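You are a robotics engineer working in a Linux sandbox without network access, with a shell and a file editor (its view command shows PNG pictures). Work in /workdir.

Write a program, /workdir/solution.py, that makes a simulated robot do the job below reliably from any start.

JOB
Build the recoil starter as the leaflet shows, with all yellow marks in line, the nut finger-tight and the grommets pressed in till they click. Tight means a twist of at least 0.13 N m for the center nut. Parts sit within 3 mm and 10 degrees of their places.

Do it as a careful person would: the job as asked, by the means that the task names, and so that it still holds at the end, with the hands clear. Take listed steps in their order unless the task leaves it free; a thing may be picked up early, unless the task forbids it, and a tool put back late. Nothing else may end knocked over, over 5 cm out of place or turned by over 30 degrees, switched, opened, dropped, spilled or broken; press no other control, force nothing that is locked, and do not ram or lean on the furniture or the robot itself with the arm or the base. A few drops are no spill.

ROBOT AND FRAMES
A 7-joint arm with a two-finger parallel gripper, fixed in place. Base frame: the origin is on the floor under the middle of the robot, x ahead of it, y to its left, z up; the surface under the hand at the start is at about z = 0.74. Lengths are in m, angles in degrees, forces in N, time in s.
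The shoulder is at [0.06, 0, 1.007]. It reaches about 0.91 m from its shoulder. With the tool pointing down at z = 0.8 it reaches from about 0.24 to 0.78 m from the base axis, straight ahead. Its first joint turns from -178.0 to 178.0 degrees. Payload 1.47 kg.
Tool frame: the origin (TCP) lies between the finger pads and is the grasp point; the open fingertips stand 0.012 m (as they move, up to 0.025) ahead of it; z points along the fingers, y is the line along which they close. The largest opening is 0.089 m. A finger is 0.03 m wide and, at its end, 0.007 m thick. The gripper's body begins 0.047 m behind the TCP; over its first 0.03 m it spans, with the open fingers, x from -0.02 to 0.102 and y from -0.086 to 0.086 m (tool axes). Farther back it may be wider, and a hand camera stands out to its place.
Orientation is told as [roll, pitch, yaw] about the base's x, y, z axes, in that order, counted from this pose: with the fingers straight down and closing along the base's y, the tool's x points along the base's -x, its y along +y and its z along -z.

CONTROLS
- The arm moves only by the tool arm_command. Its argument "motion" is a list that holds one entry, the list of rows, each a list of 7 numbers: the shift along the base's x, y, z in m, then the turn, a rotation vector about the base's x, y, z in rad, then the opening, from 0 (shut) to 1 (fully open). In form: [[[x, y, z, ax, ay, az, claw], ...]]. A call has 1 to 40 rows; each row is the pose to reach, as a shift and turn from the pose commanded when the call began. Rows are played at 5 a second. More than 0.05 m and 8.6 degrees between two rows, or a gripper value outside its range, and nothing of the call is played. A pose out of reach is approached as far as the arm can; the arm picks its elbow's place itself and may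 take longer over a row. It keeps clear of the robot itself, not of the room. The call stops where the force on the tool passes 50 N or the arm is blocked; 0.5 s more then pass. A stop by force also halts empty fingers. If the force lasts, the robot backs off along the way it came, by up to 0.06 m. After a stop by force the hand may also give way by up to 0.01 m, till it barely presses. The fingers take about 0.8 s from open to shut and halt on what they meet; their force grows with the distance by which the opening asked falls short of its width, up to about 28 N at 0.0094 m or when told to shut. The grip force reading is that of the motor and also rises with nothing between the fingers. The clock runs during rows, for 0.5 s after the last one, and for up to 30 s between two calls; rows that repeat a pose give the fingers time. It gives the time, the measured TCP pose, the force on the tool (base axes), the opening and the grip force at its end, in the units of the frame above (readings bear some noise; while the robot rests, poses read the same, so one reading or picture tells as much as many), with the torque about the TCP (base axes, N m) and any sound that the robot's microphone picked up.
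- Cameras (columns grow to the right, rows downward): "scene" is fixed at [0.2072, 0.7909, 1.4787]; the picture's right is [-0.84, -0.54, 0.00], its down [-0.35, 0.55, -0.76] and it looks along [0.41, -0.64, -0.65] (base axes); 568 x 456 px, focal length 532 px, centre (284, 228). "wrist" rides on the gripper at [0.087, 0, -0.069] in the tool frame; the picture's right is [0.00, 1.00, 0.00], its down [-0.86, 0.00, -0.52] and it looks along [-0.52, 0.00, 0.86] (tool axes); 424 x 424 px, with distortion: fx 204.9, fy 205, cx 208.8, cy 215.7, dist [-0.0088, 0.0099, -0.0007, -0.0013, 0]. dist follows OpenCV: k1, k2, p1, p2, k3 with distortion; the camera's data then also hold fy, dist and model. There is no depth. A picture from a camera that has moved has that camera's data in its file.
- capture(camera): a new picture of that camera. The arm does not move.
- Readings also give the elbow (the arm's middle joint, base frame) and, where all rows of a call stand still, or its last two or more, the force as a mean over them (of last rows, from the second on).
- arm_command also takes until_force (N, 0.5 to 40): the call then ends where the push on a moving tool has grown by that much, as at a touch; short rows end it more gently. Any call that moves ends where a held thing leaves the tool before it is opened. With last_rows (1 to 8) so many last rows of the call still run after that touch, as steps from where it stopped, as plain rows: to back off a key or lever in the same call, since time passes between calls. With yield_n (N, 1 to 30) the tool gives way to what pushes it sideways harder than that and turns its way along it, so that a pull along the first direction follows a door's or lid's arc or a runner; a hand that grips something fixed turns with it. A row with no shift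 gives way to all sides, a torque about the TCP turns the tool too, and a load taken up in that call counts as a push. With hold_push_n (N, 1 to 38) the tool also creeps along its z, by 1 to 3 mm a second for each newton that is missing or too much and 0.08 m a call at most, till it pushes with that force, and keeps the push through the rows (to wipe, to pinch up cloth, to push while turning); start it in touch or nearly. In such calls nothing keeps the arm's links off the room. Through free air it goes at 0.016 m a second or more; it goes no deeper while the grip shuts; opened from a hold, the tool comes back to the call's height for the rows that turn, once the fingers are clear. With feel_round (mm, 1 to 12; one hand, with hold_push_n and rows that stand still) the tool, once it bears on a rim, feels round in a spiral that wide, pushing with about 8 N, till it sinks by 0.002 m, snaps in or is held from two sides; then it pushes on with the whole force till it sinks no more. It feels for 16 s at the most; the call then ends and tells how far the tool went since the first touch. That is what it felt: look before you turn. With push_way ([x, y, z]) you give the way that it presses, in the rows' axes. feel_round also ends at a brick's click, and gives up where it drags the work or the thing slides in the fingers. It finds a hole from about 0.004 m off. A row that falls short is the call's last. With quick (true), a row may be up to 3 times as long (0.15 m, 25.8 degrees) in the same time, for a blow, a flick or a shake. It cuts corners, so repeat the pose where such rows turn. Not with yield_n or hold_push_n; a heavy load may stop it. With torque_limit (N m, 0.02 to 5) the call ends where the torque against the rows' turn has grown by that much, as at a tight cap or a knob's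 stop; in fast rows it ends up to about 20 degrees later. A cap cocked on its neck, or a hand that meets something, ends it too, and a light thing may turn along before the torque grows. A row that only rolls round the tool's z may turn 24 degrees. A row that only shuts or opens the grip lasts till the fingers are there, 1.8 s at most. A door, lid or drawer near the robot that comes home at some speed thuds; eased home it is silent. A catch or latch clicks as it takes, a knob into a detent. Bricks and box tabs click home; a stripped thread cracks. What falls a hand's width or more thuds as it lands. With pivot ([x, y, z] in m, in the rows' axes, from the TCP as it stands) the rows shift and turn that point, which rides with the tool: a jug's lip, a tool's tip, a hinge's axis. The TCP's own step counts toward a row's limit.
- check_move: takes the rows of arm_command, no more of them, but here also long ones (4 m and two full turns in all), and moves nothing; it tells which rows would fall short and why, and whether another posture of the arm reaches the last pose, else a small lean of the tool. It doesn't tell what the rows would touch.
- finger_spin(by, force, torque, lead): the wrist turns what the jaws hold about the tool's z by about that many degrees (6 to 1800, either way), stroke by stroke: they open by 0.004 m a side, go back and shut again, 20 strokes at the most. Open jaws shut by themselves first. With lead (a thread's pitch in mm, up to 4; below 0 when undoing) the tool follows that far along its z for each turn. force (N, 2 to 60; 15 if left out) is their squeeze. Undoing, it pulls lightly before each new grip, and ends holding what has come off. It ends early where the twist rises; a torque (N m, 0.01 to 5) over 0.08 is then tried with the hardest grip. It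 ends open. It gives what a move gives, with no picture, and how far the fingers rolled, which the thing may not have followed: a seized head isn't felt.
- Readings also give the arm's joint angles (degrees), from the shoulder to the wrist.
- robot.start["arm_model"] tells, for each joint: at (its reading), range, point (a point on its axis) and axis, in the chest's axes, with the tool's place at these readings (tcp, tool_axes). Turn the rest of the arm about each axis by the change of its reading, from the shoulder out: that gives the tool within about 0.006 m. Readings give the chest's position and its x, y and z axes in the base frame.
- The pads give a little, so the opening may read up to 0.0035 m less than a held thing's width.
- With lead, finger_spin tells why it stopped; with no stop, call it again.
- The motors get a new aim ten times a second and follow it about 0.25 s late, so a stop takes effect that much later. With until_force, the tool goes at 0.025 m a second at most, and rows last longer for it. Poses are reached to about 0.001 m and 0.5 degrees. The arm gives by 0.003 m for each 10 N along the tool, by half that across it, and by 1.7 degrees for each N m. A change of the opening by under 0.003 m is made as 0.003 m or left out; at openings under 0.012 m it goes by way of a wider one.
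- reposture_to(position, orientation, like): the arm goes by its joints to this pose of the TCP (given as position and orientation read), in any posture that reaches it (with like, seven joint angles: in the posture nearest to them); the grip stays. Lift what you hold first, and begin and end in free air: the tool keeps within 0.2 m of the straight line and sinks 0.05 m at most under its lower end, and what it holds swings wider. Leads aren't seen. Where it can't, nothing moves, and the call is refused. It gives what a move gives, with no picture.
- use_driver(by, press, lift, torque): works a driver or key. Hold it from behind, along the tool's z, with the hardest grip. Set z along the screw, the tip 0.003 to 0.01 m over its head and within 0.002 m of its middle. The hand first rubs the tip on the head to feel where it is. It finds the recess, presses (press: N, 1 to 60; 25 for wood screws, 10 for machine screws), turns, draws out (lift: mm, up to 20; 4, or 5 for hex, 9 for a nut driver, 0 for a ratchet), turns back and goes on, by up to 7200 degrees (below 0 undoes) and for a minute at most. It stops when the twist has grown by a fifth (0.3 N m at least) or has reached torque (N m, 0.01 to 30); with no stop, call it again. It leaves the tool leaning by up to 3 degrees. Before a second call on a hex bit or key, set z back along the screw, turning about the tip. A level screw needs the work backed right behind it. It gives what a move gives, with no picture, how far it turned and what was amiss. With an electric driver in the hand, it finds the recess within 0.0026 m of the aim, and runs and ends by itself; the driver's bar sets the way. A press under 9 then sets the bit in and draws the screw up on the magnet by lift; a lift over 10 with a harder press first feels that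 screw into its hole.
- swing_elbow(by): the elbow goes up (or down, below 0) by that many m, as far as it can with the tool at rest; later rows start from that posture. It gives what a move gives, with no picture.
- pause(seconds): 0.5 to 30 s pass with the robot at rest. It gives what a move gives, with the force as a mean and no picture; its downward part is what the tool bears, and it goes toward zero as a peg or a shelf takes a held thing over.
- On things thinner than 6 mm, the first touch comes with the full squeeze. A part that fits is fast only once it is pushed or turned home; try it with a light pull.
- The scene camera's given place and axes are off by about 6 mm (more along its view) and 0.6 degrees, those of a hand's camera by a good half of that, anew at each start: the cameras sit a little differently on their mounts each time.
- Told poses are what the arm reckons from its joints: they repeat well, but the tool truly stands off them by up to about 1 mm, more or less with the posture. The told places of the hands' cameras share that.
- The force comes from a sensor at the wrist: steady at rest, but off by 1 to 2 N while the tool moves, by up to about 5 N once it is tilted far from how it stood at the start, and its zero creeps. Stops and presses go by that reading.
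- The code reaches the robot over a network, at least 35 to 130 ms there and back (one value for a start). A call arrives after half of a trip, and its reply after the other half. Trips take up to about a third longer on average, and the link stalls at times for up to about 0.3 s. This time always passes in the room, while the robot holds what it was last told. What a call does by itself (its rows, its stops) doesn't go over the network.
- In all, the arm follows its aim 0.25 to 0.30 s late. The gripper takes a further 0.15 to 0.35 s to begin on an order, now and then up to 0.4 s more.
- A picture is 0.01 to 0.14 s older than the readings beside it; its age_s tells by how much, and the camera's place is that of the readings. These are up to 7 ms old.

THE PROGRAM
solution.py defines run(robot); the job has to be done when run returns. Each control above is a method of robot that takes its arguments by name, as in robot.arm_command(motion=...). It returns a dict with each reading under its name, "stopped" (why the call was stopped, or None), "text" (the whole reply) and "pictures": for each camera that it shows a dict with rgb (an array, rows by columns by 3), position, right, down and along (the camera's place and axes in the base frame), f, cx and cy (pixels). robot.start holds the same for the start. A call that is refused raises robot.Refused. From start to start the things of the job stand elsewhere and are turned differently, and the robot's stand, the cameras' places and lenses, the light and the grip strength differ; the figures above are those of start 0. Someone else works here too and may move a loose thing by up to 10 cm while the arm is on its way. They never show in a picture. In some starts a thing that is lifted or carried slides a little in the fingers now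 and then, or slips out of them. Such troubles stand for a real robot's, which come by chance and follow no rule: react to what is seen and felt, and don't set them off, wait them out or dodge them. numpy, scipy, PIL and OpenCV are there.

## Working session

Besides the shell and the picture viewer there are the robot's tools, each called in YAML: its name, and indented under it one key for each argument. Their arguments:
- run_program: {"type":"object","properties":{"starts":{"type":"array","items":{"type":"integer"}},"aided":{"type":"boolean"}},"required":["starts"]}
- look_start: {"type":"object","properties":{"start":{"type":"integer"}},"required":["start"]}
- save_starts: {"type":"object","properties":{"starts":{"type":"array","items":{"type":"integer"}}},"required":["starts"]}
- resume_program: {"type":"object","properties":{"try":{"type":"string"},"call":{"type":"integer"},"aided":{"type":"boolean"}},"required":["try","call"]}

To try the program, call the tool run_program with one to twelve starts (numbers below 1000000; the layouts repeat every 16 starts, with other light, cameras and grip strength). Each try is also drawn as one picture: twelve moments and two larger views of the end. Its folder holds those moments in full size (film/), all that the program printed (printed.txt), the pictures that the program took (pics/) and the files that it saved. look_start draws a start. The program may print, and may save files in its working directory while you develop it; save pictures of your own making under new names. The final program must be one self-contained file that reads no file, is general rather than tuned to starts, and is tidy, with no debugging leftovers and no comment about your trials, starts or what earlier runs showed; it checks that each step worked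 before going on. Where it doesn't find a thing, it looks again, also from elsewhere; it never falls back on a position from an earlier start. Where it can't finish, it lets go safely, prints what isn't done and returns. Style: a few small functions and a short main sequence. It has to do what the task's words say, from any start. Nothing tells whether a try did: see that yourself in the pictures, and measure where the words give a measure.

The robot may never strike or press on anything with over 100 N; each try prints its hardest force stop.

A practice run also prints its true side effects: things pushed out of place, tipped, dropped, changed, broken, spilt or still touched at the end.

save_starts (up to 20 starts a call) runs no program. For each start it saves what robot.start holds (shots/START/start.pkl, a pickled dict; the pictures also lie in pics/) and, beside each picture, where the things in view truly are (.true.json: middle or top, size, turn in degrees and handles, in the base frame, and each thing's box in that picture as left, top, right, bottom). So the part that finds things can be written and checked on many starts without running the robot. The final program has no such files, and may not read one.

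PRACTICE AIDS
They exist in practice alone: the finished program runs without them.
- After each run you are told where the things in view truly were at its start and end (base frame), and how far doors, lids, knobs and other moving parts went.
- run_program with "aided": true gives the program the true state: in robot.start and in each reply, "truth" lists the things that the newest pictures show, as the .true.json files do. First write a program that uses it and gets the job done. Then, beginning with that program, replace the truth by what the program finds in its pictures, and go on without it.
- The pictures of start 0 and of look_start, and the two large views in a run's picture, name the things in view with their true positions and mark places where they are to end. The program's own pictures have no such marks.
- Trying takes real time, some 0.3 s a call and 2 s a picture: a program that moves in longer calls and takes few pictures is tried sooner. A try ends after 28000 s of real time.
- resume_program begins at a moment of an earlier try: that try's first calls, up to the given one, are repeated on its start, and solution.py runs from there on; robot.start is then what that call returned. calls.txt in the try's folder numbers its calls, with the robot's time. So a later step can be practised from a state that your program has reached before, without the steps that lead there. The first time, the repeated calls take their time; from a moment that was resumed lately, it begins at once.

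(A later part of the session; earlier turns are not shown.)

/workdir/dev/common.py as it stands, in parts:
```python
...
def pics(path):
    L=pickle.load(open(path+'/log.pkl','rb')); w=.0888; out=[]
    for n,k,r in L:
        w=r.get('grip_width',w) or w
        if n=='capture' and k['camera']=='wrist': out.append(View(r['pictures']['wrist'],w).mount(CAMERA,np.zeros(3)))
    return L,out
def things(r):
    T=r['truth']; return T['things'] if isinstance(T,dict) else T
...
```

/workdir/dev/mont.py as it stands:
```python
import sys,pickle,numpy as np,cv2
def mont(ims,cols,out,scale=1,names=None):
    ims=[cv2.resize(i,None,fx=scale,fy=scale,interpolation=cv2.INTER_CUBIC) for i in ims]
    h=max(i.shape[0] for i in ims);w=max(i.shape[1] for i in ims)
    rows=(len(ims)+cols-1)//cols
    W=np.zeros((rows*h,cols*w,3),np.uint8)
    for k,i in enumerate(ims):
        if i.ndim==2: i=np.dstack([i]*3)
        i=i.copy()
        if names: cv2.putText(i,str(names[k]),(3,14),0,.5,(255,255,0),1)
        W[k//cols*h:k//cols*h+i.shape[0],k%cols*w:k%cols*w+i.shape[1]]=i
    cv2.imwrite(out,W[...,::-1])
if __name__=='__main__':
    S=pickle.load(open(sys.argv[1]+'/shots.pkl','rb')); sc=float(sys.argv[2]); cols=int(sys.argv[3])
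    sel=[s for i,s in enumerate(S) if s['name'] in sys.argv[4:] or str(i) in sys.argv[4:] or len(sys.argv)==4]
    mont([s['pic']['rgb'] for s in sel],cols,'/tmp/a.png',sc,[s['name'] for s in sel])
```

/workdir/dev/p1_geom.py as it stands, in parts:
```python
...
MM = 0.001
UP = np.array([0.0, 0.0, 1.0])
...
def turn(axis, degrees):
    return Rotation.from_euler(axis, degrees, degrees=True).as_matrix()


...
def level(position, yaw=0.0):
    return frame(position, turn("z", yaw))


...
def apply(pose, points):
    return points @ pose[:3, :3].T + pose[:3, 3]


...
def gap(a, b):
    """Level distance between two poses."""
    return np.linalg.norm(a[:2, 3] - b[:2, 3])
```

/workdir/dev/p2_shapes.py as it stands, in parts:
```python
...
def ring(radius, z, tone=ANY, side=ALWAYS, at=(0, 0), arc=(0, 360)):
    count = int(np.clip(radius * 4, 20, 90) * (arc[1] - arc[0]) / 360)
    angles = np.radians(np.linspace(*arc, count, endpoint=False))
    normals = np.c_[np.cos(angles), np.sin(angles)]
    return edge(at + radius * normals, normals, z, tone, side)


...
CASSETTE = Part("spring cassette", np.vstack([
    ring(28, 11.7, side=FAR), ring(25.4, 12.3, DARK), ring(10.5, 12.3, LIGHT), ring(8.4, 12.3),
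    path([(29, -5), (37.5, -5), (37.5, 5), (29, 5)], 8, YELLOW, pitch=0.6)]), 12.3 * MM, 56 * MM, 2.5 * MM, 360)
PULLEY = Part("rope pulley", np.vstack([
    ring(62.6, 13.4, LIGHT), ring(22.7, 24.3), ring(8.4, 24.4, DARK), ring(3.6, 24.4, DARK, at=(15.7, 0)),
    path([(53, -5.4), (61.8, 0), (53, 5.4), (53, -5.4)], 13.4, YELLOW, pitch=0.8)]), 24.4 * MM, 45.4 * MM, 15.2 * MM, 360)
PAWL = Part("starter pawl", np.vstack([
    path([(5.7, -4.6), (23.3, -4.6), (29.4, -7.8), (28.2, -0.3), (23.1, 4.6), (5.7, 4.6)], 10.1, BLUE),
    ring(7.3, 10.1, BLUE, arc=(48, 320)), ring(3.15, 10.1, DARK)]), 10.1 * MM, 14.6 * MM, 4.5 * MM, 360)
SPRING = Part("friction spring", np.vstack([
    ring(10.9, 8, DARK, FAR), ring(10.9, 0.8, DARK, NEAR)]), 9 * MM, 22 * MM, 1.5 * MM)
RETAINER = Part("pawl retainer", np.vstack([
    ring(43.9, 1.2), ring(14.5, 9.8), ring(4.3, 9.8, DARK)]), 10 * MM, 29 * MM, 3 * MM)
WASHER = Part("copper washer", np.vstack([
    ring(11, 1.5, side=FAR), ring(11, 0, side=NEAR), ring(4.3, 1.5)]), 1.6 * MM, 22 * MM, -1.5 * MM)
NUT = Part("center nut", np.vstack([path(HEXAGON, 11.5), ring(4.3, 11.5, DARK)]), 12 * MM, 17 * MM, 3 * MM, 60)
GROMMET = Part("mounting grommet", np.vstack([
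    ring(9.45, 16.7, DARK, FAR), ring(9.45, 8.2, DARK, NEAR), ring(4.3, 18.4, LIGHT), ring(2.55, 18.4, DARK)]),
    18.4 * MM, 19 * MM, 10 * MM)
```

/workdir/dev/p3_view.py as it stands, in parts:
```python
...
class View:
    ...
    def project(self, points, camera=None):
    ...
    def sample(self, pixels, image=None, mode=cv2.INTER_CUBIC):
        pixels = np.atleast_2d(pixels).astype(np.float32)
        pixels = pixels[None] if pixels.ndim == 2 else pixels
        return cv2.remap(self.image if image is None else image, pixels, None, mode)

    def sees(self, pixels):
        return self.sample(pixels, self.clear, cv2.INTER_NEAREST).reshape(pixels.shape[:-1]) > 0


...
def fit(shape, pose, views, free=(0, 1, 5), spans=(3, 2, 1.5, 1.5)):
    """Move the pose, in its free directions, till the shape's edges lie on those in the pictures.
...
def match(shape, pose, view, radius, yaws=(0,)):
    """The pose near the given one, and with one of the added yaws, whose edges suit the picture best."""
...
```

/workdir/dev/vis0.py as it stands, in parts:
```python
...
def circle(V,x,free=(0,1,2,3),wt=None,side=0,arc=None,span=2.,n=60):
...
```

View /tmp/a.png

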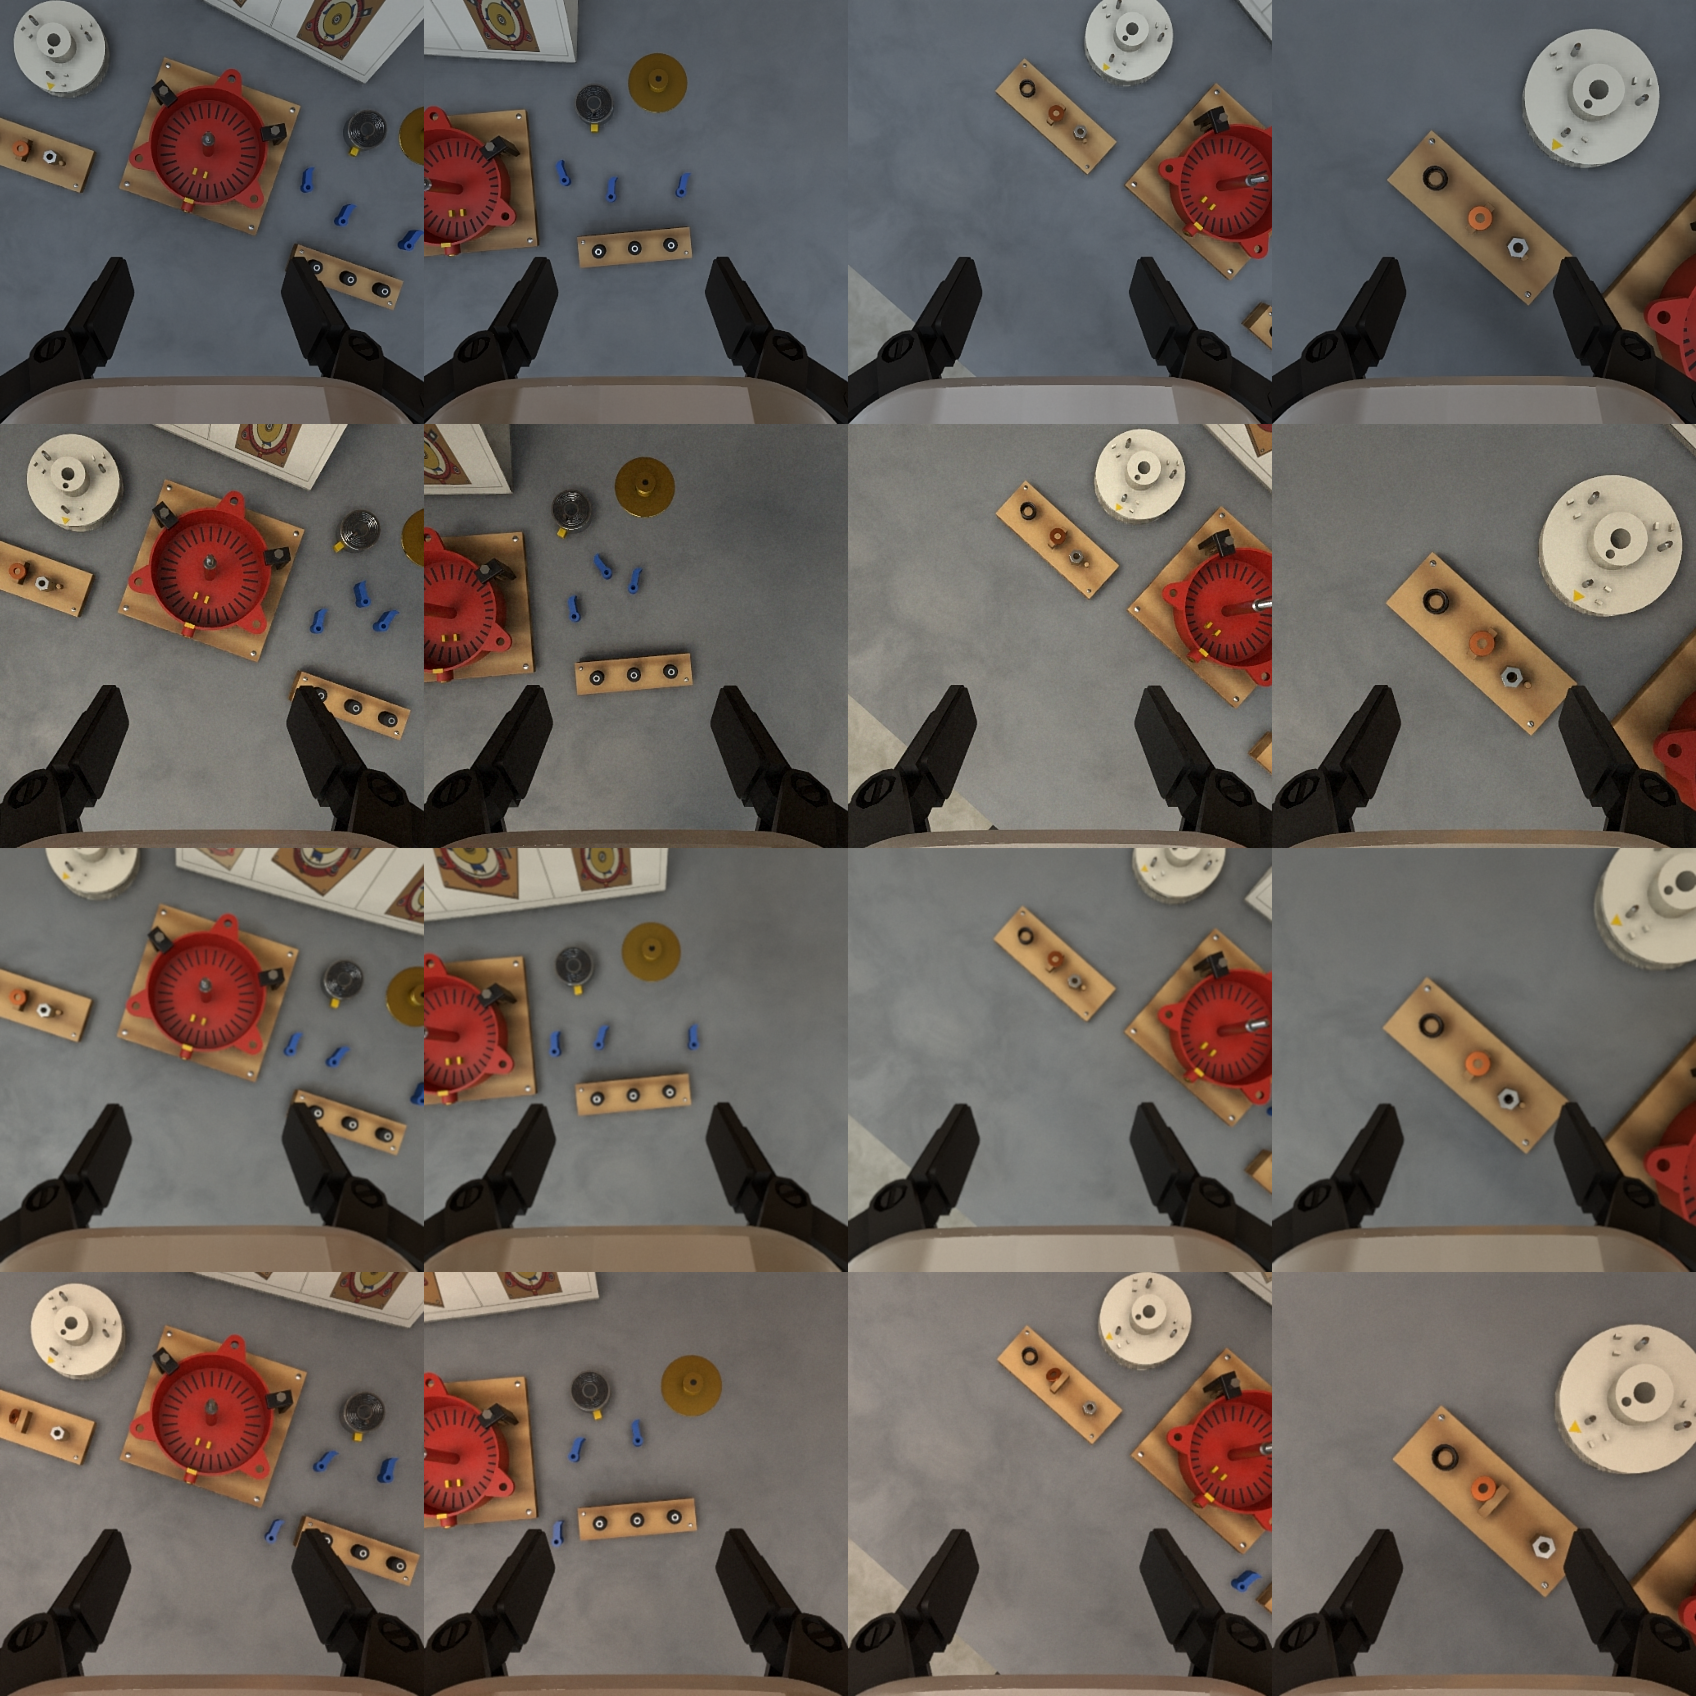

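```bash
cd /workdir; cat >> dev/common.py <<'E'
PARTS=[CASSETTE,PULLEY,PAWL,SPRING,RETAINER,WASHER,NUT,GROMMET]
def true_pose(t):
    part=[p for p in PARTS if p.name==t['name']][0]
    yaw=t['yaw']+(90 if part is PAWL else -90); p=np.array([*t['centre'][:2],t['foot_top_z'][0]])
    if t['tilt']>5: p[2]=t['centre'][2]
    off={CASSETTE.name:-.0045,PAWL.name:-.011}.get(part.name,0)
    return part,level(p+turn('z',yaw)@[off,0,0],yaw)
E
cat > /tmp/t1.py <<'E'
exec(open('/workdir/dev/common.py').read())
from collections import defaultdict
P=defaultdict(lambda:defaultdict(list)); ims=defaultdict(list)
for s in (19,21,22,25,26,28,29,31):
    L,V=pics(f'runs/007_start{s}')
    ref=np.median(V[0].image[V[0].clear>0],axis=0)
    for t in things(L[0][2]):
        part,pose=true_pose(t)
        for k,v in enumerate(V[:9]):
            top=pose[:3,3]+part.height*UP
            d=top-v.camera[:3,3]
            if not v.sees(v.project(top[None]))[0] or np.hypot(*d[:2])>.6*abs(d[2]): continue
            fr=(0,1,5) if part.period else (0,1)
            p,q=fit(part.shape,match(part.shape,pose,v,.005,np.arange(-30,31,10) if part is NUT else (0,)),[v],fr)
            P[part.name]['q'].append((round(q,2),k))
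            if q<.4: continue
            R={PULLEY.name:range(2,76,6),RETAINER.name:range(1,56,5),CASSETTE.name:range(2,38,3)}.get(part.name,np.arange(0,16,1.5))
            for r in R:
                pts=apply(p,ring(max(r,.1),part.height*1000)[:,:3]); px=v.project(pts); ok=v.sees(px)
                if ok.sum()<5: continue
                c=np.log((v.sample(px)[0][ok].clip(0)+8)/(ref+8))
                P[part.name][r]+=list(np.c_[c.mean(1),c[:,0]-c[:,1],c[:,2]-c[:,1]])
for n in P:
    print(n,'share survey',np.percentile([q for q,k in P[n]['q'] if k in(0,1,6)],[0,10,50]).round(2),'close',np.percentile([q for q,k in P[n]['q'] if k not in(0,1,6)],[0,10,50]).round(2))
    for r,c in P[n].items():
        if r=='q': continue
        c=np.array(c); print('  ',r,*[np.percentile(c[:,i],[5,50,95]).round(2) for i in range(3)])
E
python3 /tmp/t1.py
```

```text
spring cassette share survey [0.6  0.65 0.74] close [0.33 0.41 0.66]
   2 [-1.6  -1.   -0.59] [-0.09 -0.03  0.01] [-0.03  0.02  0.06]
   5 [-1.79 -0.97 -0.63] [-0.1  -0.03  0.02] [-0.03  0.02  0.07]
   8 [-1.7  -0.66 -0.31] [-0.08 -0.02  0.05] [-0.06 -0.01  0.04]
   11 [-1.2  -0.75 -0.37] [-0.07 -0.01  0.07] [-0.09 -0.02  0.03]
   14 [-1.27 -0.89 -0.47] [-0.07  0.    0.06] [-0.09 -0.01  0.05]
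   17 [-1.25 -0.87 -0.48] [-0.07 -0.    0.06] [-0.08 -0.    0.05]
   20 [-1.26 -0.88 -0.5 ] [-0.07  0.    0.06] [-0.07 -0.01  0.05]
   23 [-1.23 -0.9  -0.46] [-0.06  0.    0.07] [-0.08 -0.01  0.04]
   26 [-0.71 -0.31  0.28] [-0.06 -0.01  0.06] [-0.09 -0.02  0.02]
   29 [-0.74 -0.39 -0.08] [-0.07 -0.02  0.07] [-0.36  0.01  0.04]
   32 [-0.64 -0.31 -0.04] [-0.08 -0.03  0.11] [-0.64  0.02  0.05]
   35 [-0.5  -0.22 -0.  ] [-0.08 -0.04  0.09] [-0.5   0.03  0.05]Traceback (most recent call last):
  File "/tmp/t1.py", line 24, in <module>
    print(n,'share survey',np.percentile([q for q,k in P[n]['q'] if k in(0,1,6)],[0,10,50]).round(2),'close',np.percentile([q for q,k in P[n]['q'] if k not in(0,1,6)],[0,10,50]).round(2))
                           ~~~~~~~~~~~~~^^^^^^^^^^^^^^^^^^^^^^^^^^^^^^^^^^^^^^^^^^^^^^^^^^^
    return _quantile_unchecked(
        a, q, axis, out, overwrite_input, method, keepdims, weights)
    return _ureduce(a,
                    func=_quantile_ureduce_func,
    ...<5 lines>...
                    overwrite_input=overwrite_input,
                    method=method)
    r = func(a, **kwargs)
    result = _quantile(arr,
                       quantiles=q,
    ...<2 lines>...
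                       out=out,
                       weights=wgt)
    slices_having_nans = np.isnan(arr[-1, ...])
                                  ~~~^^^^^^^^^
IndexError: index -1 is out of bounds for axis 0 with size 0
```

```bash
cd /workdir; sed -i 's/np.hypot(\*d\[:2\])>.6\*abs/np.hypot(*d[:2])>1.0*abs/; s/if k in(0,1,6)\]/if k in(0,1,6)] or [0]/' /tmp/t1.py; python3 /tmp/t1.py
```

```text
spring cassette share survey [0.17 0.47 0.66] close [0.2  0.41 0.64]
   2 [-1.61 -0.89 -0.63] [-0.11 -0.03  0.02] [-0.07  0.01  0.07]
   5 [-1.67 -0.87 -0.61] [-0.11 -0.03  0.04] [-0.08  0.01  0.07]
   8 [-1.46 -0.66 -0.25] [-0.08 -0.01  0.06] [-0.09 -0.02  0.03]
   11 [-1.18 -0.75 -0.25] [-0.06  0.    0.08] [-0.1  -0.02  0.03]
   14 [-1.2  -0.86 -0.31] [-0.07  0.    0.06] [-0.08 -0.01  0.05]
   17 [-1.19 -0.85 -0.26] [-0.08 -0.    0.05] [-0.07 -0.    0.05]
   20 [-1.17 -0.85 -0.32] [-0.07 -0.    0.05] [-0.07 -0.    0.05]
   23 [-1.14 -0.86 -0.24] [-0.07  0.    0.06] [-0.07 -0.01  0.04]
   26 [-0.82 -0.32  0.41] [-0.06 -0.    0.06] [-0.1  -0.03  0.02]
   29 [-0.72 -0.33 -0.09] [-0.07 -0.02  0.07] [-0.32  0.01  0.04]
   32 [-0.67 -0.27 -0.06] [-0.08 -0.03  0.1 ] [-0.63  0.02  0.05]
   35 [-0.58 -0.19 -0.02] [-0.08 -0.04  0.09] [-0.51  0.02  0.05]
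rope pulley share survey [0.12 0.26 0.69] close [0.22 0.25 0.37]
   2 [-2.1  -0.56 -0.15] [-0.04  0.01  0.09] [-0.2  -0.09  0.01]
   8 [-1.04 -0.27  0.2 ] [-0.03  0.02  0.06] [-0.26 -0.11 -0.06]
   14 [-0.26  0.54  0.65] [-0.04 -0.    0.02] [-0.09 -0.07 -0.05]
   20 [0.39 0.55 0.66] [-0.04 -0.01  0.01] [-0.08 -0.06 -0.05]
   26 [-0.12  0.29  0.5 ] [-0.04 -0.    0.05] [-0.13 -0.08 -0.06]
   32 [0.16 0.41 0.6 ] [-0.04 -0.01  0.03] [-0.1  -0.07 -0.05]
   38 [0.09 0.47 0.62] [-0.04 -0.01  0.02] [-0.09 -0.07 -0.05]
   44 [0.18 0.5  0.64] [-0.04 -0.01  0.02] [-0.09 -0.07 -0.05]
   50 [0.14 0.49 0.64] [-0.05 -0.01  0.02] [-0.09 -0.07 -0.03]
   56 [-0.23  0.48  0.66] [-0.07 -0.02  0.02] [-0.08 -0.06  0.03]
   62 [-0.54 -0.11  0.62] [-0.09 -0.04  0.01] [-0.08  0.01  0.05]
   68 [-0.46 -0.12  0.61] [-0.09 -0.04  0.01] [-0.1   0.02  0.05]
   74 [-0.35 -0.12  0.09] [-0.09 -0.05 -0.  ] [-0.08  0.03  0.05]
starter pawl share survey [0.14 0.68 0.84] close [0.01 0.53 0.8 ]
   0.0 [-2.24 -1.44 -0.92] [-0.93 -0.46 -0.05] [0.1  0.67 1.07]
   1.5 [-2.27 -1.39 -0.83] [-1.03 -0.53 -0.09] [0.35 0.73 1.12]
   3.0 [-1.3  -0.73 -0.33] [-0.84 -0.47 -0.28] [0.48 0.61 0.81]
   4.5 [-0.36 -0.19  0.02] [-0.53 -0.37 -0.23] [0.39 0.5  0.58]
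   6.0 [-0.37 -0.18  0.01] [-0.53 -0.34 -0.2 ] [0.36 0.48 0.59]
   7.5 [-0.73 -0.25 -0.02] [-0.57 -0.23 -0.09] [0.17 0.36 0.61]
   9.0 [-0.89 -0.24 -0.02] [-0.55 -0.11 -0.03] [0.04 0.16 0.6 ]
   10.5 [-0.84 -0.21 -0.01] [-0.52 -0.07 -0.02] [0.02 0.07 0.58]
   12.0 [-0.78 -0.18  0.01] [-0.5  -0.06 -0.02] [0.02 0.05 0.57]
   13.5 [-0.69 -0.15  0.02] [-0.47 -0.05 -0.02] [0.02 0.04 0.56]
   15.0 [-0.58 -0.13  0.04] [-0.45 -0.05 -0.02] [0.01 0.04 0.55]
friction spring share survey [0.37 0.47 0.88] close [0.41 0.68 0.92]
   0.0 [-0.21  0.06  0.23] [0.13 0.2  0.23] [-0.36 -0.32 -0.24]
   1.5 [-0.21  0.05  0.19] [0.14 0.19 0.23] [-0.35 -0.31 -0.23]
   3.0 [-0.89  0.01  0.17] [0.13 0.19 0.24] [-0.36 -0.3  -0.24]
   4.5 [-1.8  -0.05  0.16] [0.12 0.2  0.33] [-0.41 -0.3  -0.09]
   6.0 [-1.91 -0.63  0.14] [0.08 0.2  0.36] [-0.53 -0.3  -0.04]
   7.5 [-2.   -1.05  0.14] [0.07 0.2  0.35] [-0.53 -0.27 -0.04]
   9.0 [-1.67 -0.9  -0.12] [0.04 0.16 0.34] [-0.54 -0.21 -0.04]
   10.5 [-1.34 -0.58  0.15] [0.08 0.18 0.28] [-0.41 -0.26 -0.09]
   12.0 [-1.51 -0.05  0.3 ] [0.11 0.19 0.3 ] [-0.43 -0.3  -0.14]
   13.5 [-1.46 -0.01  0.29] [0.14 0.2  0.28] [-0.4  -0.33 -0.24]
   15.0 [-0.75  0.03  0.3 ] [0.14 0.2  0.28] [-0.4  -0.34 -0.28]
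pawl retainer share survey [0.26 0.58 0.74] close [0.2  0.39 0.59]
   1 [-2.38 -1.54 -1.01] [-0.11  0.    0.16] [-0.26 -0.01  0.1 ]
   6 [-0.79 -0.43 -0.05] [0.12 0.19 0.3 ] [-0.98 -0.77 -0.66]
   11 [-0.9  -0.51 -0.06] [0.14 0.21 0.33] [-1.17 -0.86 -0.76]
   16 [-1.21 -0.63 -0.12] [0.13 0.21 0.33] [-1.43 -0.94 -0.75]
   21 [-0.95 -0.54 -0.08] [0.13 0.21 0.32] [-1.18 -0.87 -0.76]
   26 [-0.9  -0.47 -0.01] [0.13 0.21 0.32] [-1.13 -0.86 -0.76]
   31 [-0.88 -0.45  0.02] [0.13 0.21 0.33] [-1.14 -0.86 -0.76]
   36 [-0.84 -0.41  0.03] [0.1  0.2  0.31] [-1.09 -0.83 -0.36]
   41 [-0.74 -0.26  0.06] [-0.06  0.12  0.29] [-1.02 -0.57  0.03]
   46 [-0.46 -0.17  0.02] [-0.09 -0.03  0.22] [-0.82  0.02  0.05]
   51 [-0.31 -0.1   0.04] [-0.09 -0.04 -0.01] [0.   0.03 0.06]
copper washer share survey [0.59 0.62 0.76] close [0.35 0.37 0.62]
   0.0 [-0.8   0.02  0.17] [0.17 0.21 0.43] [-0.5  -0.33 -0.28]
   1.5 [-0.76  0.02  0.22] [0.16 0.22 0.34] [-0.42 -0.33 -0.24]
   3.0 [-1.   -0.08  0.29] [0.19 0.28 0.71] [-0.83 -0.36 -0.28]
   4.5 [-0.79 -0.21  0.06] [0.34 0.46 0.63] [-0.73 -0.48 -0.39]
   6.0 [-0.87 -0.17  0.08] [0.5  0.56 0.68] [-0.85 -0.56 -0.46]
   7.5 [-0.77 -0.19  0.08] [0.52 0.59 0.68] [-0.77 -0.59 -0.51]
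   9.0 [-0.82 -0.19  0.12] [0.49 0.55 0.67] [-0.83 -0.55 -0.46]
   10.5 [-0.65 -0.25  0.05] [0.37 0.47 0.56] [-0.66 -0.49 -0.41]
   12.0 [-0.97 -0.16  0.14] [0.22 0.32 0.66] [-0.79 -0.39 -0.33]
   13.5 [-1.31 -0.1   0.16] [0.18 0.25 0.61] [-0.81 -0.37 -0.31]
   15.0 [-1.15 -0.07  0.17] [0.18 0.24 0.39] [-0.57 -0.37 -0.32]
center nut share survey [0.42 0.8  0.95] close [0.46 0.82 0.97]
   0.0 [-2.06 -1.08 -0.52] [0.14 0.2  0.3 ] [-0.49 -0.35 -0.23]
   1.5 [-1.81 -1.07 -0.4 ] [0.11 0.2  0.28] [-0.5  -0.34 -0.22]
   3.0 [-1.94 -0.95 -0.2 ] [0.01 0.15 0.28] [-0.48 -0.25 -0.04]
   4.5 [-0.37  0.03  0.44] [-0.06 -0.    0.11] [-0.15 -0.02  0.02]
   6.0 [-0.01  0.43  0.68] [-0.1  -0.02  0.08] [-0.11  0.    0.04]
   7.5 [-0.06  0.4   0.66] [-0.08  0.    0.14] [-0.18 -0.02  0.03]
   9.0 [-0.4   0.03  0.42] [-0.01  0.11  0.22] [-0.3  -0.15 -0.02]
   10.5 [-0.66 -0.19  0.14] [0.12 0.22 0.27] [-0.4  -0.32 -0.21]
   12.0 [-0.6  -0.13  0.17] [0.17 0.23 0.28] [-0.44 -0.35 -0.3 ]
   13.5 [-0.59 -0.08  0.2 ] [0.17 0.23 0.28] [-0.43 -0.36 -0.3 ]
   15.0 [-0.54 -0.04  0.23] [0.16 0.23 0.28] [-0.42 -0.35 -0.31]
mounting grommet share survey [0.   0.38 0.92] close [0.16 0.26 1.  ]
   0.0 [-1.7  -0.88 -0.36] [-0.16 -0.02  0.06] [-0.07  0.    0.16]
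   1.5 [-1.58 -0.84  0.07] [-0.12 -0.03  0.02] [-0.06  0.01  0.1 ]
   3.0 [0.1  0.39 0.7 ] [-0.1  -0.03  0.01] [-0.02  0.02  0.05]
   4.5 [-0.46 -0.03  0.36] [-0.09 -0.03  0.  ] [-0.01  0.02  0.05]
   6.0 [-1.22 -0.84 -0.49] [-0.06 -0.01  0.09] [-0.13 -0.    0.04]
   7.5 [-1.16 -0.9  -0.52] [-0.04  0.07  0.2 ] [-0.3  -0.08  0.02]
   9.0 [-1.4  -0.58  0.14] [-0.    0.17  0.24] [-0.38 -0.26 -0.  ]
   10.5 [-1.38 -0.    0.23] [0.05 0.18 0.25] [-0.36 -0.28 -0.05]
   12.0 [-1.44  0.03  0.22] [0.13 0.2  0.26] [-0.36 -0.32 -0.16]
   13.5 [-1.29  0.05  0.23] [0.15 0.2  0.27] [-0.38 -0.34 -0.27]
   15.0 [-0.38  0.07  0.24] [0.15 0.21 0.27] [-0.38 -0.34 -0.29]
```

```bash
cd /workdir; cat > /tmp/t2.py <<'E'
exec(open('/workdir/dev/common.py').read())
import time
from collections import defaultdict
# (brightness, red, blue) lower and upper bounds
def box(lo,hi): return np.array([lo,hi],np.float32)
RED=box((-2,.65,-.45),(1,3,.3)); AZURE=box((-1.2,-2,.3),(1,-.15,2)); GOLD=box((-1.6,0,-2.5),(.7,.42,-.58)); COPPER=box((-1.3,.4,-1.2),(.7,.85,-.36))
BLACK=box((-4,-.3,-.7),(-.5,.45,.3)); CHARCOAL=box((-4,-.2,-.2),(-.4,.15,.2)); WHITE=box((.22,-.15,-.2),(2,.1,.1)); STEEL=box((-.1,-.2,-.16),(2,.12,.15))
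SHADE=box((-4,-3,-3),(-.55,3,3))
LOOKS={CASSETTE.name:[(0,23,CHARCOAL,1),(32,40,CHARCOAL,0)],
 PULLEY.name:[(26,54,WHITE,1),(68,76,WHITE,0),(0,6,WHITE,0)],
 PAWL.name:[(4,6.5,AZURE,1),(0,2,SHADE,1)],
 SPRING.name:[(7.5,10,BLACK,1),(0,5,BLACK,0),(13,17,BLACK,0)],
 RETAINER.name:[(7,39,GOLD,1),(49,56,GOLD,0)],
 WASHER.name:[(5.5,9.5,COPPER,1),(0,2.5,COPPER,0),(13,17,COPPER,0)],
 NUT.name:[(5.3,7.5,STEEL,1),(0,2.7,SHADE,1),(11.5,15,WHITE,0)],
 GROMMET.name:[(2.6,4,STEEL,1),(5.5,8,BLACK,1),(12,16,BLACK,0)]}
def spot(looks,view,z,table):
    height=view.camera[2,3]-z; pitch=height/280
    steps=np.arange(-340,341)*pitch
    grid=np.dstack([*np.meshgrid(view.camera[0,3]+steps,view.camera[1,3]+steps),np.full((681,681),z)])
    pixels=view.project(grid); seen=view.sees(pixels).astype(np.float32)
    logs=np.log((view.sample(pixels).clip(0)+8)/(table+8))
    tint=np.dstack([logs.mean(2),logs[...,0]-logs[...,1],logs[...,2]-logs[...,1]])
    score=np.ones_like(seen)
    for r0,r1,col,want in looks:
        inside=np.clip(np.minimum(tint-col[0],col[1]-tint)/np.float32([.3,.1,.1])+.5,0,1).min(2)
        n=int(r1*MM/pitch)+1; r=np.hypot(*np.mgrid[-n:n+1,-n:n+1])
        k=np.clip(np.minimum(r-(r0*MM/pitch if r0 else -1),r1*MM/pitch-r)+.5,0,1).astype(np.float32); k/=k.sum()
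        score*=cv2.filter2D((inside if want else 1-inside)*seen,-1,k)/np.maximum(cv2.filter2D(seen,-1,k),.7)
    out=[]
    for _ in range(5):
        _,best,_,at=cv2.minMaxLoc(score); out.append((best,grid[at[1],at[0]])); cv2.circle(score,at,int(max(looks[0][1],12)*MM/pitch),0,-1)
    return out
if __name__=='__main__':
  R=defaultdict(list)
  for s in (19,21,22,25,26,28,29,31):
    L,V=pics(f'runs/007_start{s}')
    ref=np.median(V[0].image[V[0].clear>0],axis=0)
    T=[true_pose(t) for t in things(L[0][2])]
    for part in PARTS:
        for k,v in enumerate(V[:9]):
            t0=time.time(); C=spot(LOOKS[part.name],v,.744+part.height,ref); dt=time.time()-t0
            for sc,p in C:
                d=[(np.linalg.norm(p[:2]-P[:2,3]),q.name) for q,P in T]; dd,nm=min(d)
                off=np.linalg.norm(p[:2]-v.camera[:2,3])/(v.camera[2,3]-p[2])
                true=nm==part.name and dd<max(.016,part.width/2)
                R[part.name].append((true,sc,s,k,nm if dd<.03 else str(p[:2].round(2)),dd,off))
  print(dt)
  for n,r in R.items():
    print(n)
    for lo,hi in((0,.3),(.3,.6),(.6,.9)):
        a=[x[1] for x in r if x[0] and lo<=x[6]<hi]
        if a: print('   true off',lo,len(a),np.percentile(a,[0,10,50]).round(2),'err',round(1000*max(x[5] for x in r if x[0] and lo<=x[6]<hi),1))
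    print('   false',[(round(x[1],2),x[2],x[3],x[4]) for x in sorted([x for x in r if not x[0]],key=lambda x:-x[1])[:6]])
E
python3 /tmp/t2.py
```

```text
0.23393011093139648
spring cassette
   true off 0 34 [0.27 0.33 0.39] err 26.4
   true off 0.3 30 [0.34 0.35 0.4 ] err 26.9
   true off 0.6 62 [0.25 0.33 0.4 ] err 27.7
   false [(0.72, 22, 3, '[0.84 0.1 ]'), (0.72, 21, 5, '[0.76 0.01]'), (0.61, 22, 4, '[0.91 0.14]'), (0.58, 25, 6, '[ 1.02 -0.03]'), (0.58, 25, 5, '[ 0.96 -0.03]'), (0.57, 22, 4, '[0.84 0.1 ]')]
rope pulley
   true off 0 6 [0.85 0.87 0.92] err 4.7
   true off 0.3 1 [0.88 0.88 0.88] err 3.9
   true off 0.6 5 [0.84 0.85 0.9 ] err 17.3
   false [(0.83, 21, 0, 'rope pulley'), (0.65, 26, 8, '[0.75 0.41]'), (0.58, 28, 0, '[0.74 0.39]'), (0.52, 19, 7, '[0.89 0.37]'), (0.51, 21, 0, '[0.87 0.06]'), (0.51, 21, 7, '[0.85 0.38]')]
starter pawl
   true off 0 21 [0.03 0.4  0.98] err 11.2
   true off 0.3 65 [0.   0.41 0.97] err 15.9
   true off 0.6 45 [0.31 0.53 0.98] err 15.8
   false [(1.0, 29, 0, 'starter pawl'), (0.98, 21, 2, 'starter pawl'), (0.96, 21, 3, 'starter pawl'), (0.96, 22, 0, 'starter pawl'), (0.96, 29, 6, 'starter pawl'), (0.96, 21, 0, 'starter pawl')]
friction spring
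   true off 0 6 [0.82 0.86 0.96] err 5.2
   true off 0.3 2 [0.95 0.95 0.96] err 1.4
   true off 0.6 11 [0.79 0.83 0.9 ] err 11.7
   false [(0.8, 31, 1, 'mounting grommet'), (0.8, 31, 1, 'mounting grommet'), (0.79, 31, 1, 'mounting grommet'), (0.78, 31, 2, 'mounting grommet'), (0.78, 31, 2, 'mounting grommet'), (0.77, 25, 2, 'mounting grommet')]
pawl retainer
   true off 0 9 [0.85 0.96 1.  ] err 4.8
   true off 0.3 7 [0.99 0.99 1.  ] err 11.8
   true off 0.6 8 [1. 1. 1.] err 11.9
   false [(0.97, 26, 3, 'pawl retainer'), (0.97, 19, 3, 'pawl retainer'), (0.95, 21, 1, 'pawl retainer'), (0.91, 21, 3, 'pawl retainer'), (0.85, 29, 2, 'pawl retainer'), (0.85, 29, 3, 'pawl retainer')]
copper washer
   true off 0 33 [0.25 0.25 0.26] err 15.9
   true off 0.3 23 [0.14 0.25 0.27] err 15.9
   true off 0.6 5 [0.13 0.18 0.26] err 16.0
   false [(0.98, 22, 0, 'copper washer'), (0.4, 26, 6, '[0.58 0.19]'), (0.4, 21, 6, '[0.57 0.19]'), (0.36, 26, 0, '[0.56 0.21]'), (0.35, 19, 3, '[0.67 0.13]'), (0.35, 28, 6, '[0.58 0.18]')]
center nut
   true off 0 12 [0.05 0.08 0.6 ] err 13.5
   true off 0.3 11 [0.16 0.22 0.67] err 9.5
   true off 0.6 15 [0.17 0.23 0.98] err 13.3
   false [(0.5, 28, 4, '[0.88 0.11]'), (0.48, 28, 7, 'rope pulley'), (0.48, 21, 1, '[ 0.52 -0.15]'), (0.47, 21, 6, '[0.48 0.23]'), (0.45, 26, 4, '[0.86 0.14]'), (0.45, 21, 5, 'spring cassette')]
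mounting grommet
   true off 0 37 [0.79 0.82 0.93] err 6.2
   true off 0.3 11 [0.71 0.82 0.88] err 10.5
   true off 0.6 17 [0.36 0.53 0.72] err 12.6
   false [(0.42, 22, 6, '[0.67 0.17]'), (0.36, 21, 3, '[0.68 0.13]'), (0.36, 28, 0, 'center nut'), (0.36, 31, 8, 'center nut'), (0.35, 25, 0, 'center nut'), (0.35, 19, 0, 'center nut')]
```

```bash
cd /workdir; cat > /tmp/t3.py <<'E'
__name__='x'; exec(open('/tmp/t2.py').read())
R=defaultdict(list); F=defaultdict(list)
for s in (19,21,22,25,26,28,29,31):
    L,V=pics(f'runs/007_start{s}')
    caps=[r for n,k,r in L if n=='capture']
    ref=np.median(V[0].image[V[0].clear>0],axis=0)
    T0=[true_pose(t) for t in things(L[0][2])]
    for k,v in enumerate(V[:9]):
        T=[true_pose(t) for t in things(caps[k]) if t['name'] in LOOKS]
        for q,P in T:
            if min([gap(P,b) for a,b in T0 if a is q] or [0])>.005: print('moved',s,k,q.name,ps(P))
        for part in PARTS:
            C=spot(LOOKS[part.name],v,.744+part.height,ref)
            for q,P in T:
                if q is not part: continue
                off=np.linalg.norm(P[:2,3]-v.camera[:2,3])/(v.camera[2,3]-P[2,3])
                if not v.sees(v.project(apply(P,ring(part.width*500,part.height*1000)[:,:3]))).all(): continue
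                c=max([(sc,np.linalg.norm(p[:2]-P[:2,3])) for sc,p in C if np.linalg.norm(p[:2]-P[:2,3])<.025] or [(0,0)])
                R[part.name].append((c[0],c[1],off,s,k))
            for sc,p in C:
                if min([np.linalg.norm(p[:2]-P[:2,3]) for q,P in T+T0 if q is part])>.035+part.width/2:
                    dd,nm=min((np.linalg.norm(p[:2]-P[:2,3]),q.name) for q,P in T+T0)
                    F[part.name].append((round(sc,2),s,k,nm if dd<.03 else str(p[:2].round(2))))
for n,r in R.items():
    print(n)
    for lo,hi in((0,.2),(.2,.6),(.6,.9),(.9,2)):
        a=[x for x in r if lo<=x[2]<hi]
        if a: print('   true off',lo,len(a),np.percentile([x[0] for x in a],[0,10,50]).round(2),'err',round(1000*max(x[1] for x in a),1),min(a)[3:])
    print('   false',sorted(F[n],reverse=True)[:6])
E
python3 /tmp/t3.py
```

```text
spring cassette
   true off 0 8 [0.52 0.64 0.79] err 17.0 (28, 4)
   true off 0.2 9 [0.85 0.87 0.9 ] err 7.3 (22, 3)
   true off 0.6 15 [0.69 0.73 0.85] err 18.5 (28, 5)
   false [(0.72, 22, 3, '[0.84 0.1 ]'), (0.61, 22, 4, '[0.91 0.14]'), (0.58, 25, 6, '[ 1.02 -0.03]'), (0.58, 25, 5, '[ 0.96 -0.03]'), (0.57, 22, 4, '[0.84 0.1 ]'), (0.57, 22, 1, '[0.83 0.09]')]
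rope pulley
   true off 0 6 [0.85 0.87 0.92] err 4.7 (21, 7)
   true off 0.2 1 [0.88 0.88 0.88] err 3.9 (28, 7)
   true off 0.6 10 [0.69 0.8  0.89] err 19.8 (25, 8)
   true off 0.9 8 [0.77 0.81 0.84] err 23.6 (25, 0)
   false [(0.52, 19, 7, '[0.89 0.37]'), (0.51, 21, 7, '[0.85 0.38]'), (0.51, 21, 0, '[0.87 0.06]'), (0.46, 31, 7, '[0.86 0.36]'), (0.46, 29, 4, '[ 0.86 -0.07]'), (0.46, 25, 7, '[0.91 0.27]')]
starter pawl
   true off 0 13 [0.95 0.96 0.99] err 4.7 (21, 3)
   true off 0.2 54 [0.89 0.93 0.99] err 14.0 (25, 1)
   true off 0.6 22 [0.95 0.96 1.  ] err 17.2 (29, 5)
   true off 0.9 7 [0.96 0.96 1.  ] err 23.0 (19, 3)
   false [(0.73, 21, 4, '[ 0.7 -0.1]'), (0.47, 28, 4, '[0.88 0.12]'), (0.42, 25, 7, '[0.93 0.22]'), (0.41, 22, 7, '[0.87 0.32]'), (0.17, 25, 7, '[0.96 0.24]'), (0.08, 25, 7, '[0.97 0.18]')]
copper washer
   true off 0 8 [0.99 0.99 1.  ] err 5.6 (22, 8)
   true off 0.2 7 [0.64 0.83 0.99] err 7.1 (31, 6)
   true off 0.9 8 [0.38 0.74 0.92] err 16.1 (31, 0)
   false [(0.4, 26, 6, '[0.58 0.19]'), (0.4, 21, 6, '[0.57 0.19]'), (0.36, 26, 0, '[0.56 0.21]'), (0.35, 28, 6, '[0.58 0.18]'), (0.35, 28, 3, '[0.71 0.16]'), (0.35, 28, 1, '[0.6  0.21]')]
center nut
   true off 0.2 16 [0.48 0.65 0.93] err 7.0 (21, 6)
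   true off 0.6 10 [0.71 0.92 0.98] err 9.6 (21, 0)
   false [(0.5, 28, 4, '[0.88 0.11]'), (0.48, 28, 7, 'rope pulley'), (0.48, 21, 1, '[ 0.52 -0.15]'), (0.47, 21, 6, '[0.48 0.23]'), (0.45, 26, 4, '[0.86 0.14]'), (0.45, 21, 5, 'spring cassette')]
mounting grommet
   true off 0 16 [0.84 0.85 0.95] err 4.8 (21, 1)
   true off 0.2 35 [0.7  0.8  0.88] err 10.5 (25, 3)
   true off 0.6 11 [0.57 0.64 0.71] err 12.6 (25, 3)
   true off 0.9 7 [0.56 0.59 0.63] err 15.5 (21, 0)
   false [(0.42, 22, 6, '[0.67 0.17]'), (0.36, 31, 8, 'center nut'), (0.36, 28, 0, 'center nut'), (0.36, 21, 3, '[0.68 0.13]'), (0.35, 28, 7, 'center nut'), (0.35, 25, 0, 'center nut')]
pawl retainer
   true off 0 9 [0.85 0.96 1.  ] err 4.8 (21, 5)
   true off 0.2 6 [0.99 0.99 1.  ] err 11.6 (29, 4)
   true off 0.6 10 [0.95 0.99 1.  ] err 21.4 (21, 1)
   true off 0.9 3 [0.97 0.97 0.97] err 19.2 (19, 3)
   false [(0.45, 25, 7, '[0.98 0.2 ]'), (0.34, 28, 5, '[ 0.94 -0.04]'), (0.32, 29, 3, '[ 0.73 -0.05]'), (0.32, 29, 3, '[ 0.68 -0.06]'), (0.31, 31, 2, '[ 0.68 -0.11]'), (0.31, 29, 2, '[ 0.68 -0.06]')]
friction spring
   true off 0.2 8 [0.82 0.87 0.96] err 5.2 (22, 8)
   true off 0.6 11 [0.79 0.83 0.9 ] err 11.7 (28, 7)
   false [(0.8, 31, 1, 'mounting grommet'), (0.8, 31, 1, 'mounting grommet'), (0.79, 31, 1, 'mounting grommet'), (0.78, 31, 2, 'mounting grommet'), (0.78, 31, 2, 'mounting grommet'), (0.77, 25, 2, 'mounting grommet')]
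```

```bash
cd /workdir; cat > /tmp/t4.py <<'E'
__name__='x'; exec(open('/tmp/t2.py').read())
ims=[]
for s,k,part in ((25,1,PAWL),(28,4,CASSETTE),(21,4,PAWL),(21,1,RETAINER),(19,3,PAWL),(22,3,CASSETTE)):
    L,V=pics(f'runs/007_start{s}'); v=V[k]
    ref=np.median(V[0].image[V[0].clear>0],axis=0)
    im=u8(v.image*1.3).copy()
    for sc,p in spot(LOOKS[part.name],v,.744+part.height,ref):
        q=v.project(p).astype(int); cv2.circle(im,q,2,(0,255,0),-1); cv2.putText(im,f'{sc:.2f}',q+4,0,.35,(0,255,0))
    for t in things(L[0][2]):
        a,P=true_pose(t); cv2.circle(im,v.project(P[:3,3]+a.height*UP).astype(int),2,(255,0,255),-1)
    ims.append(im)
mont(ims,3,'/tmp/a.png',1.4)
E
python3 /tmp/t4.py
```

```text
(no output)
```

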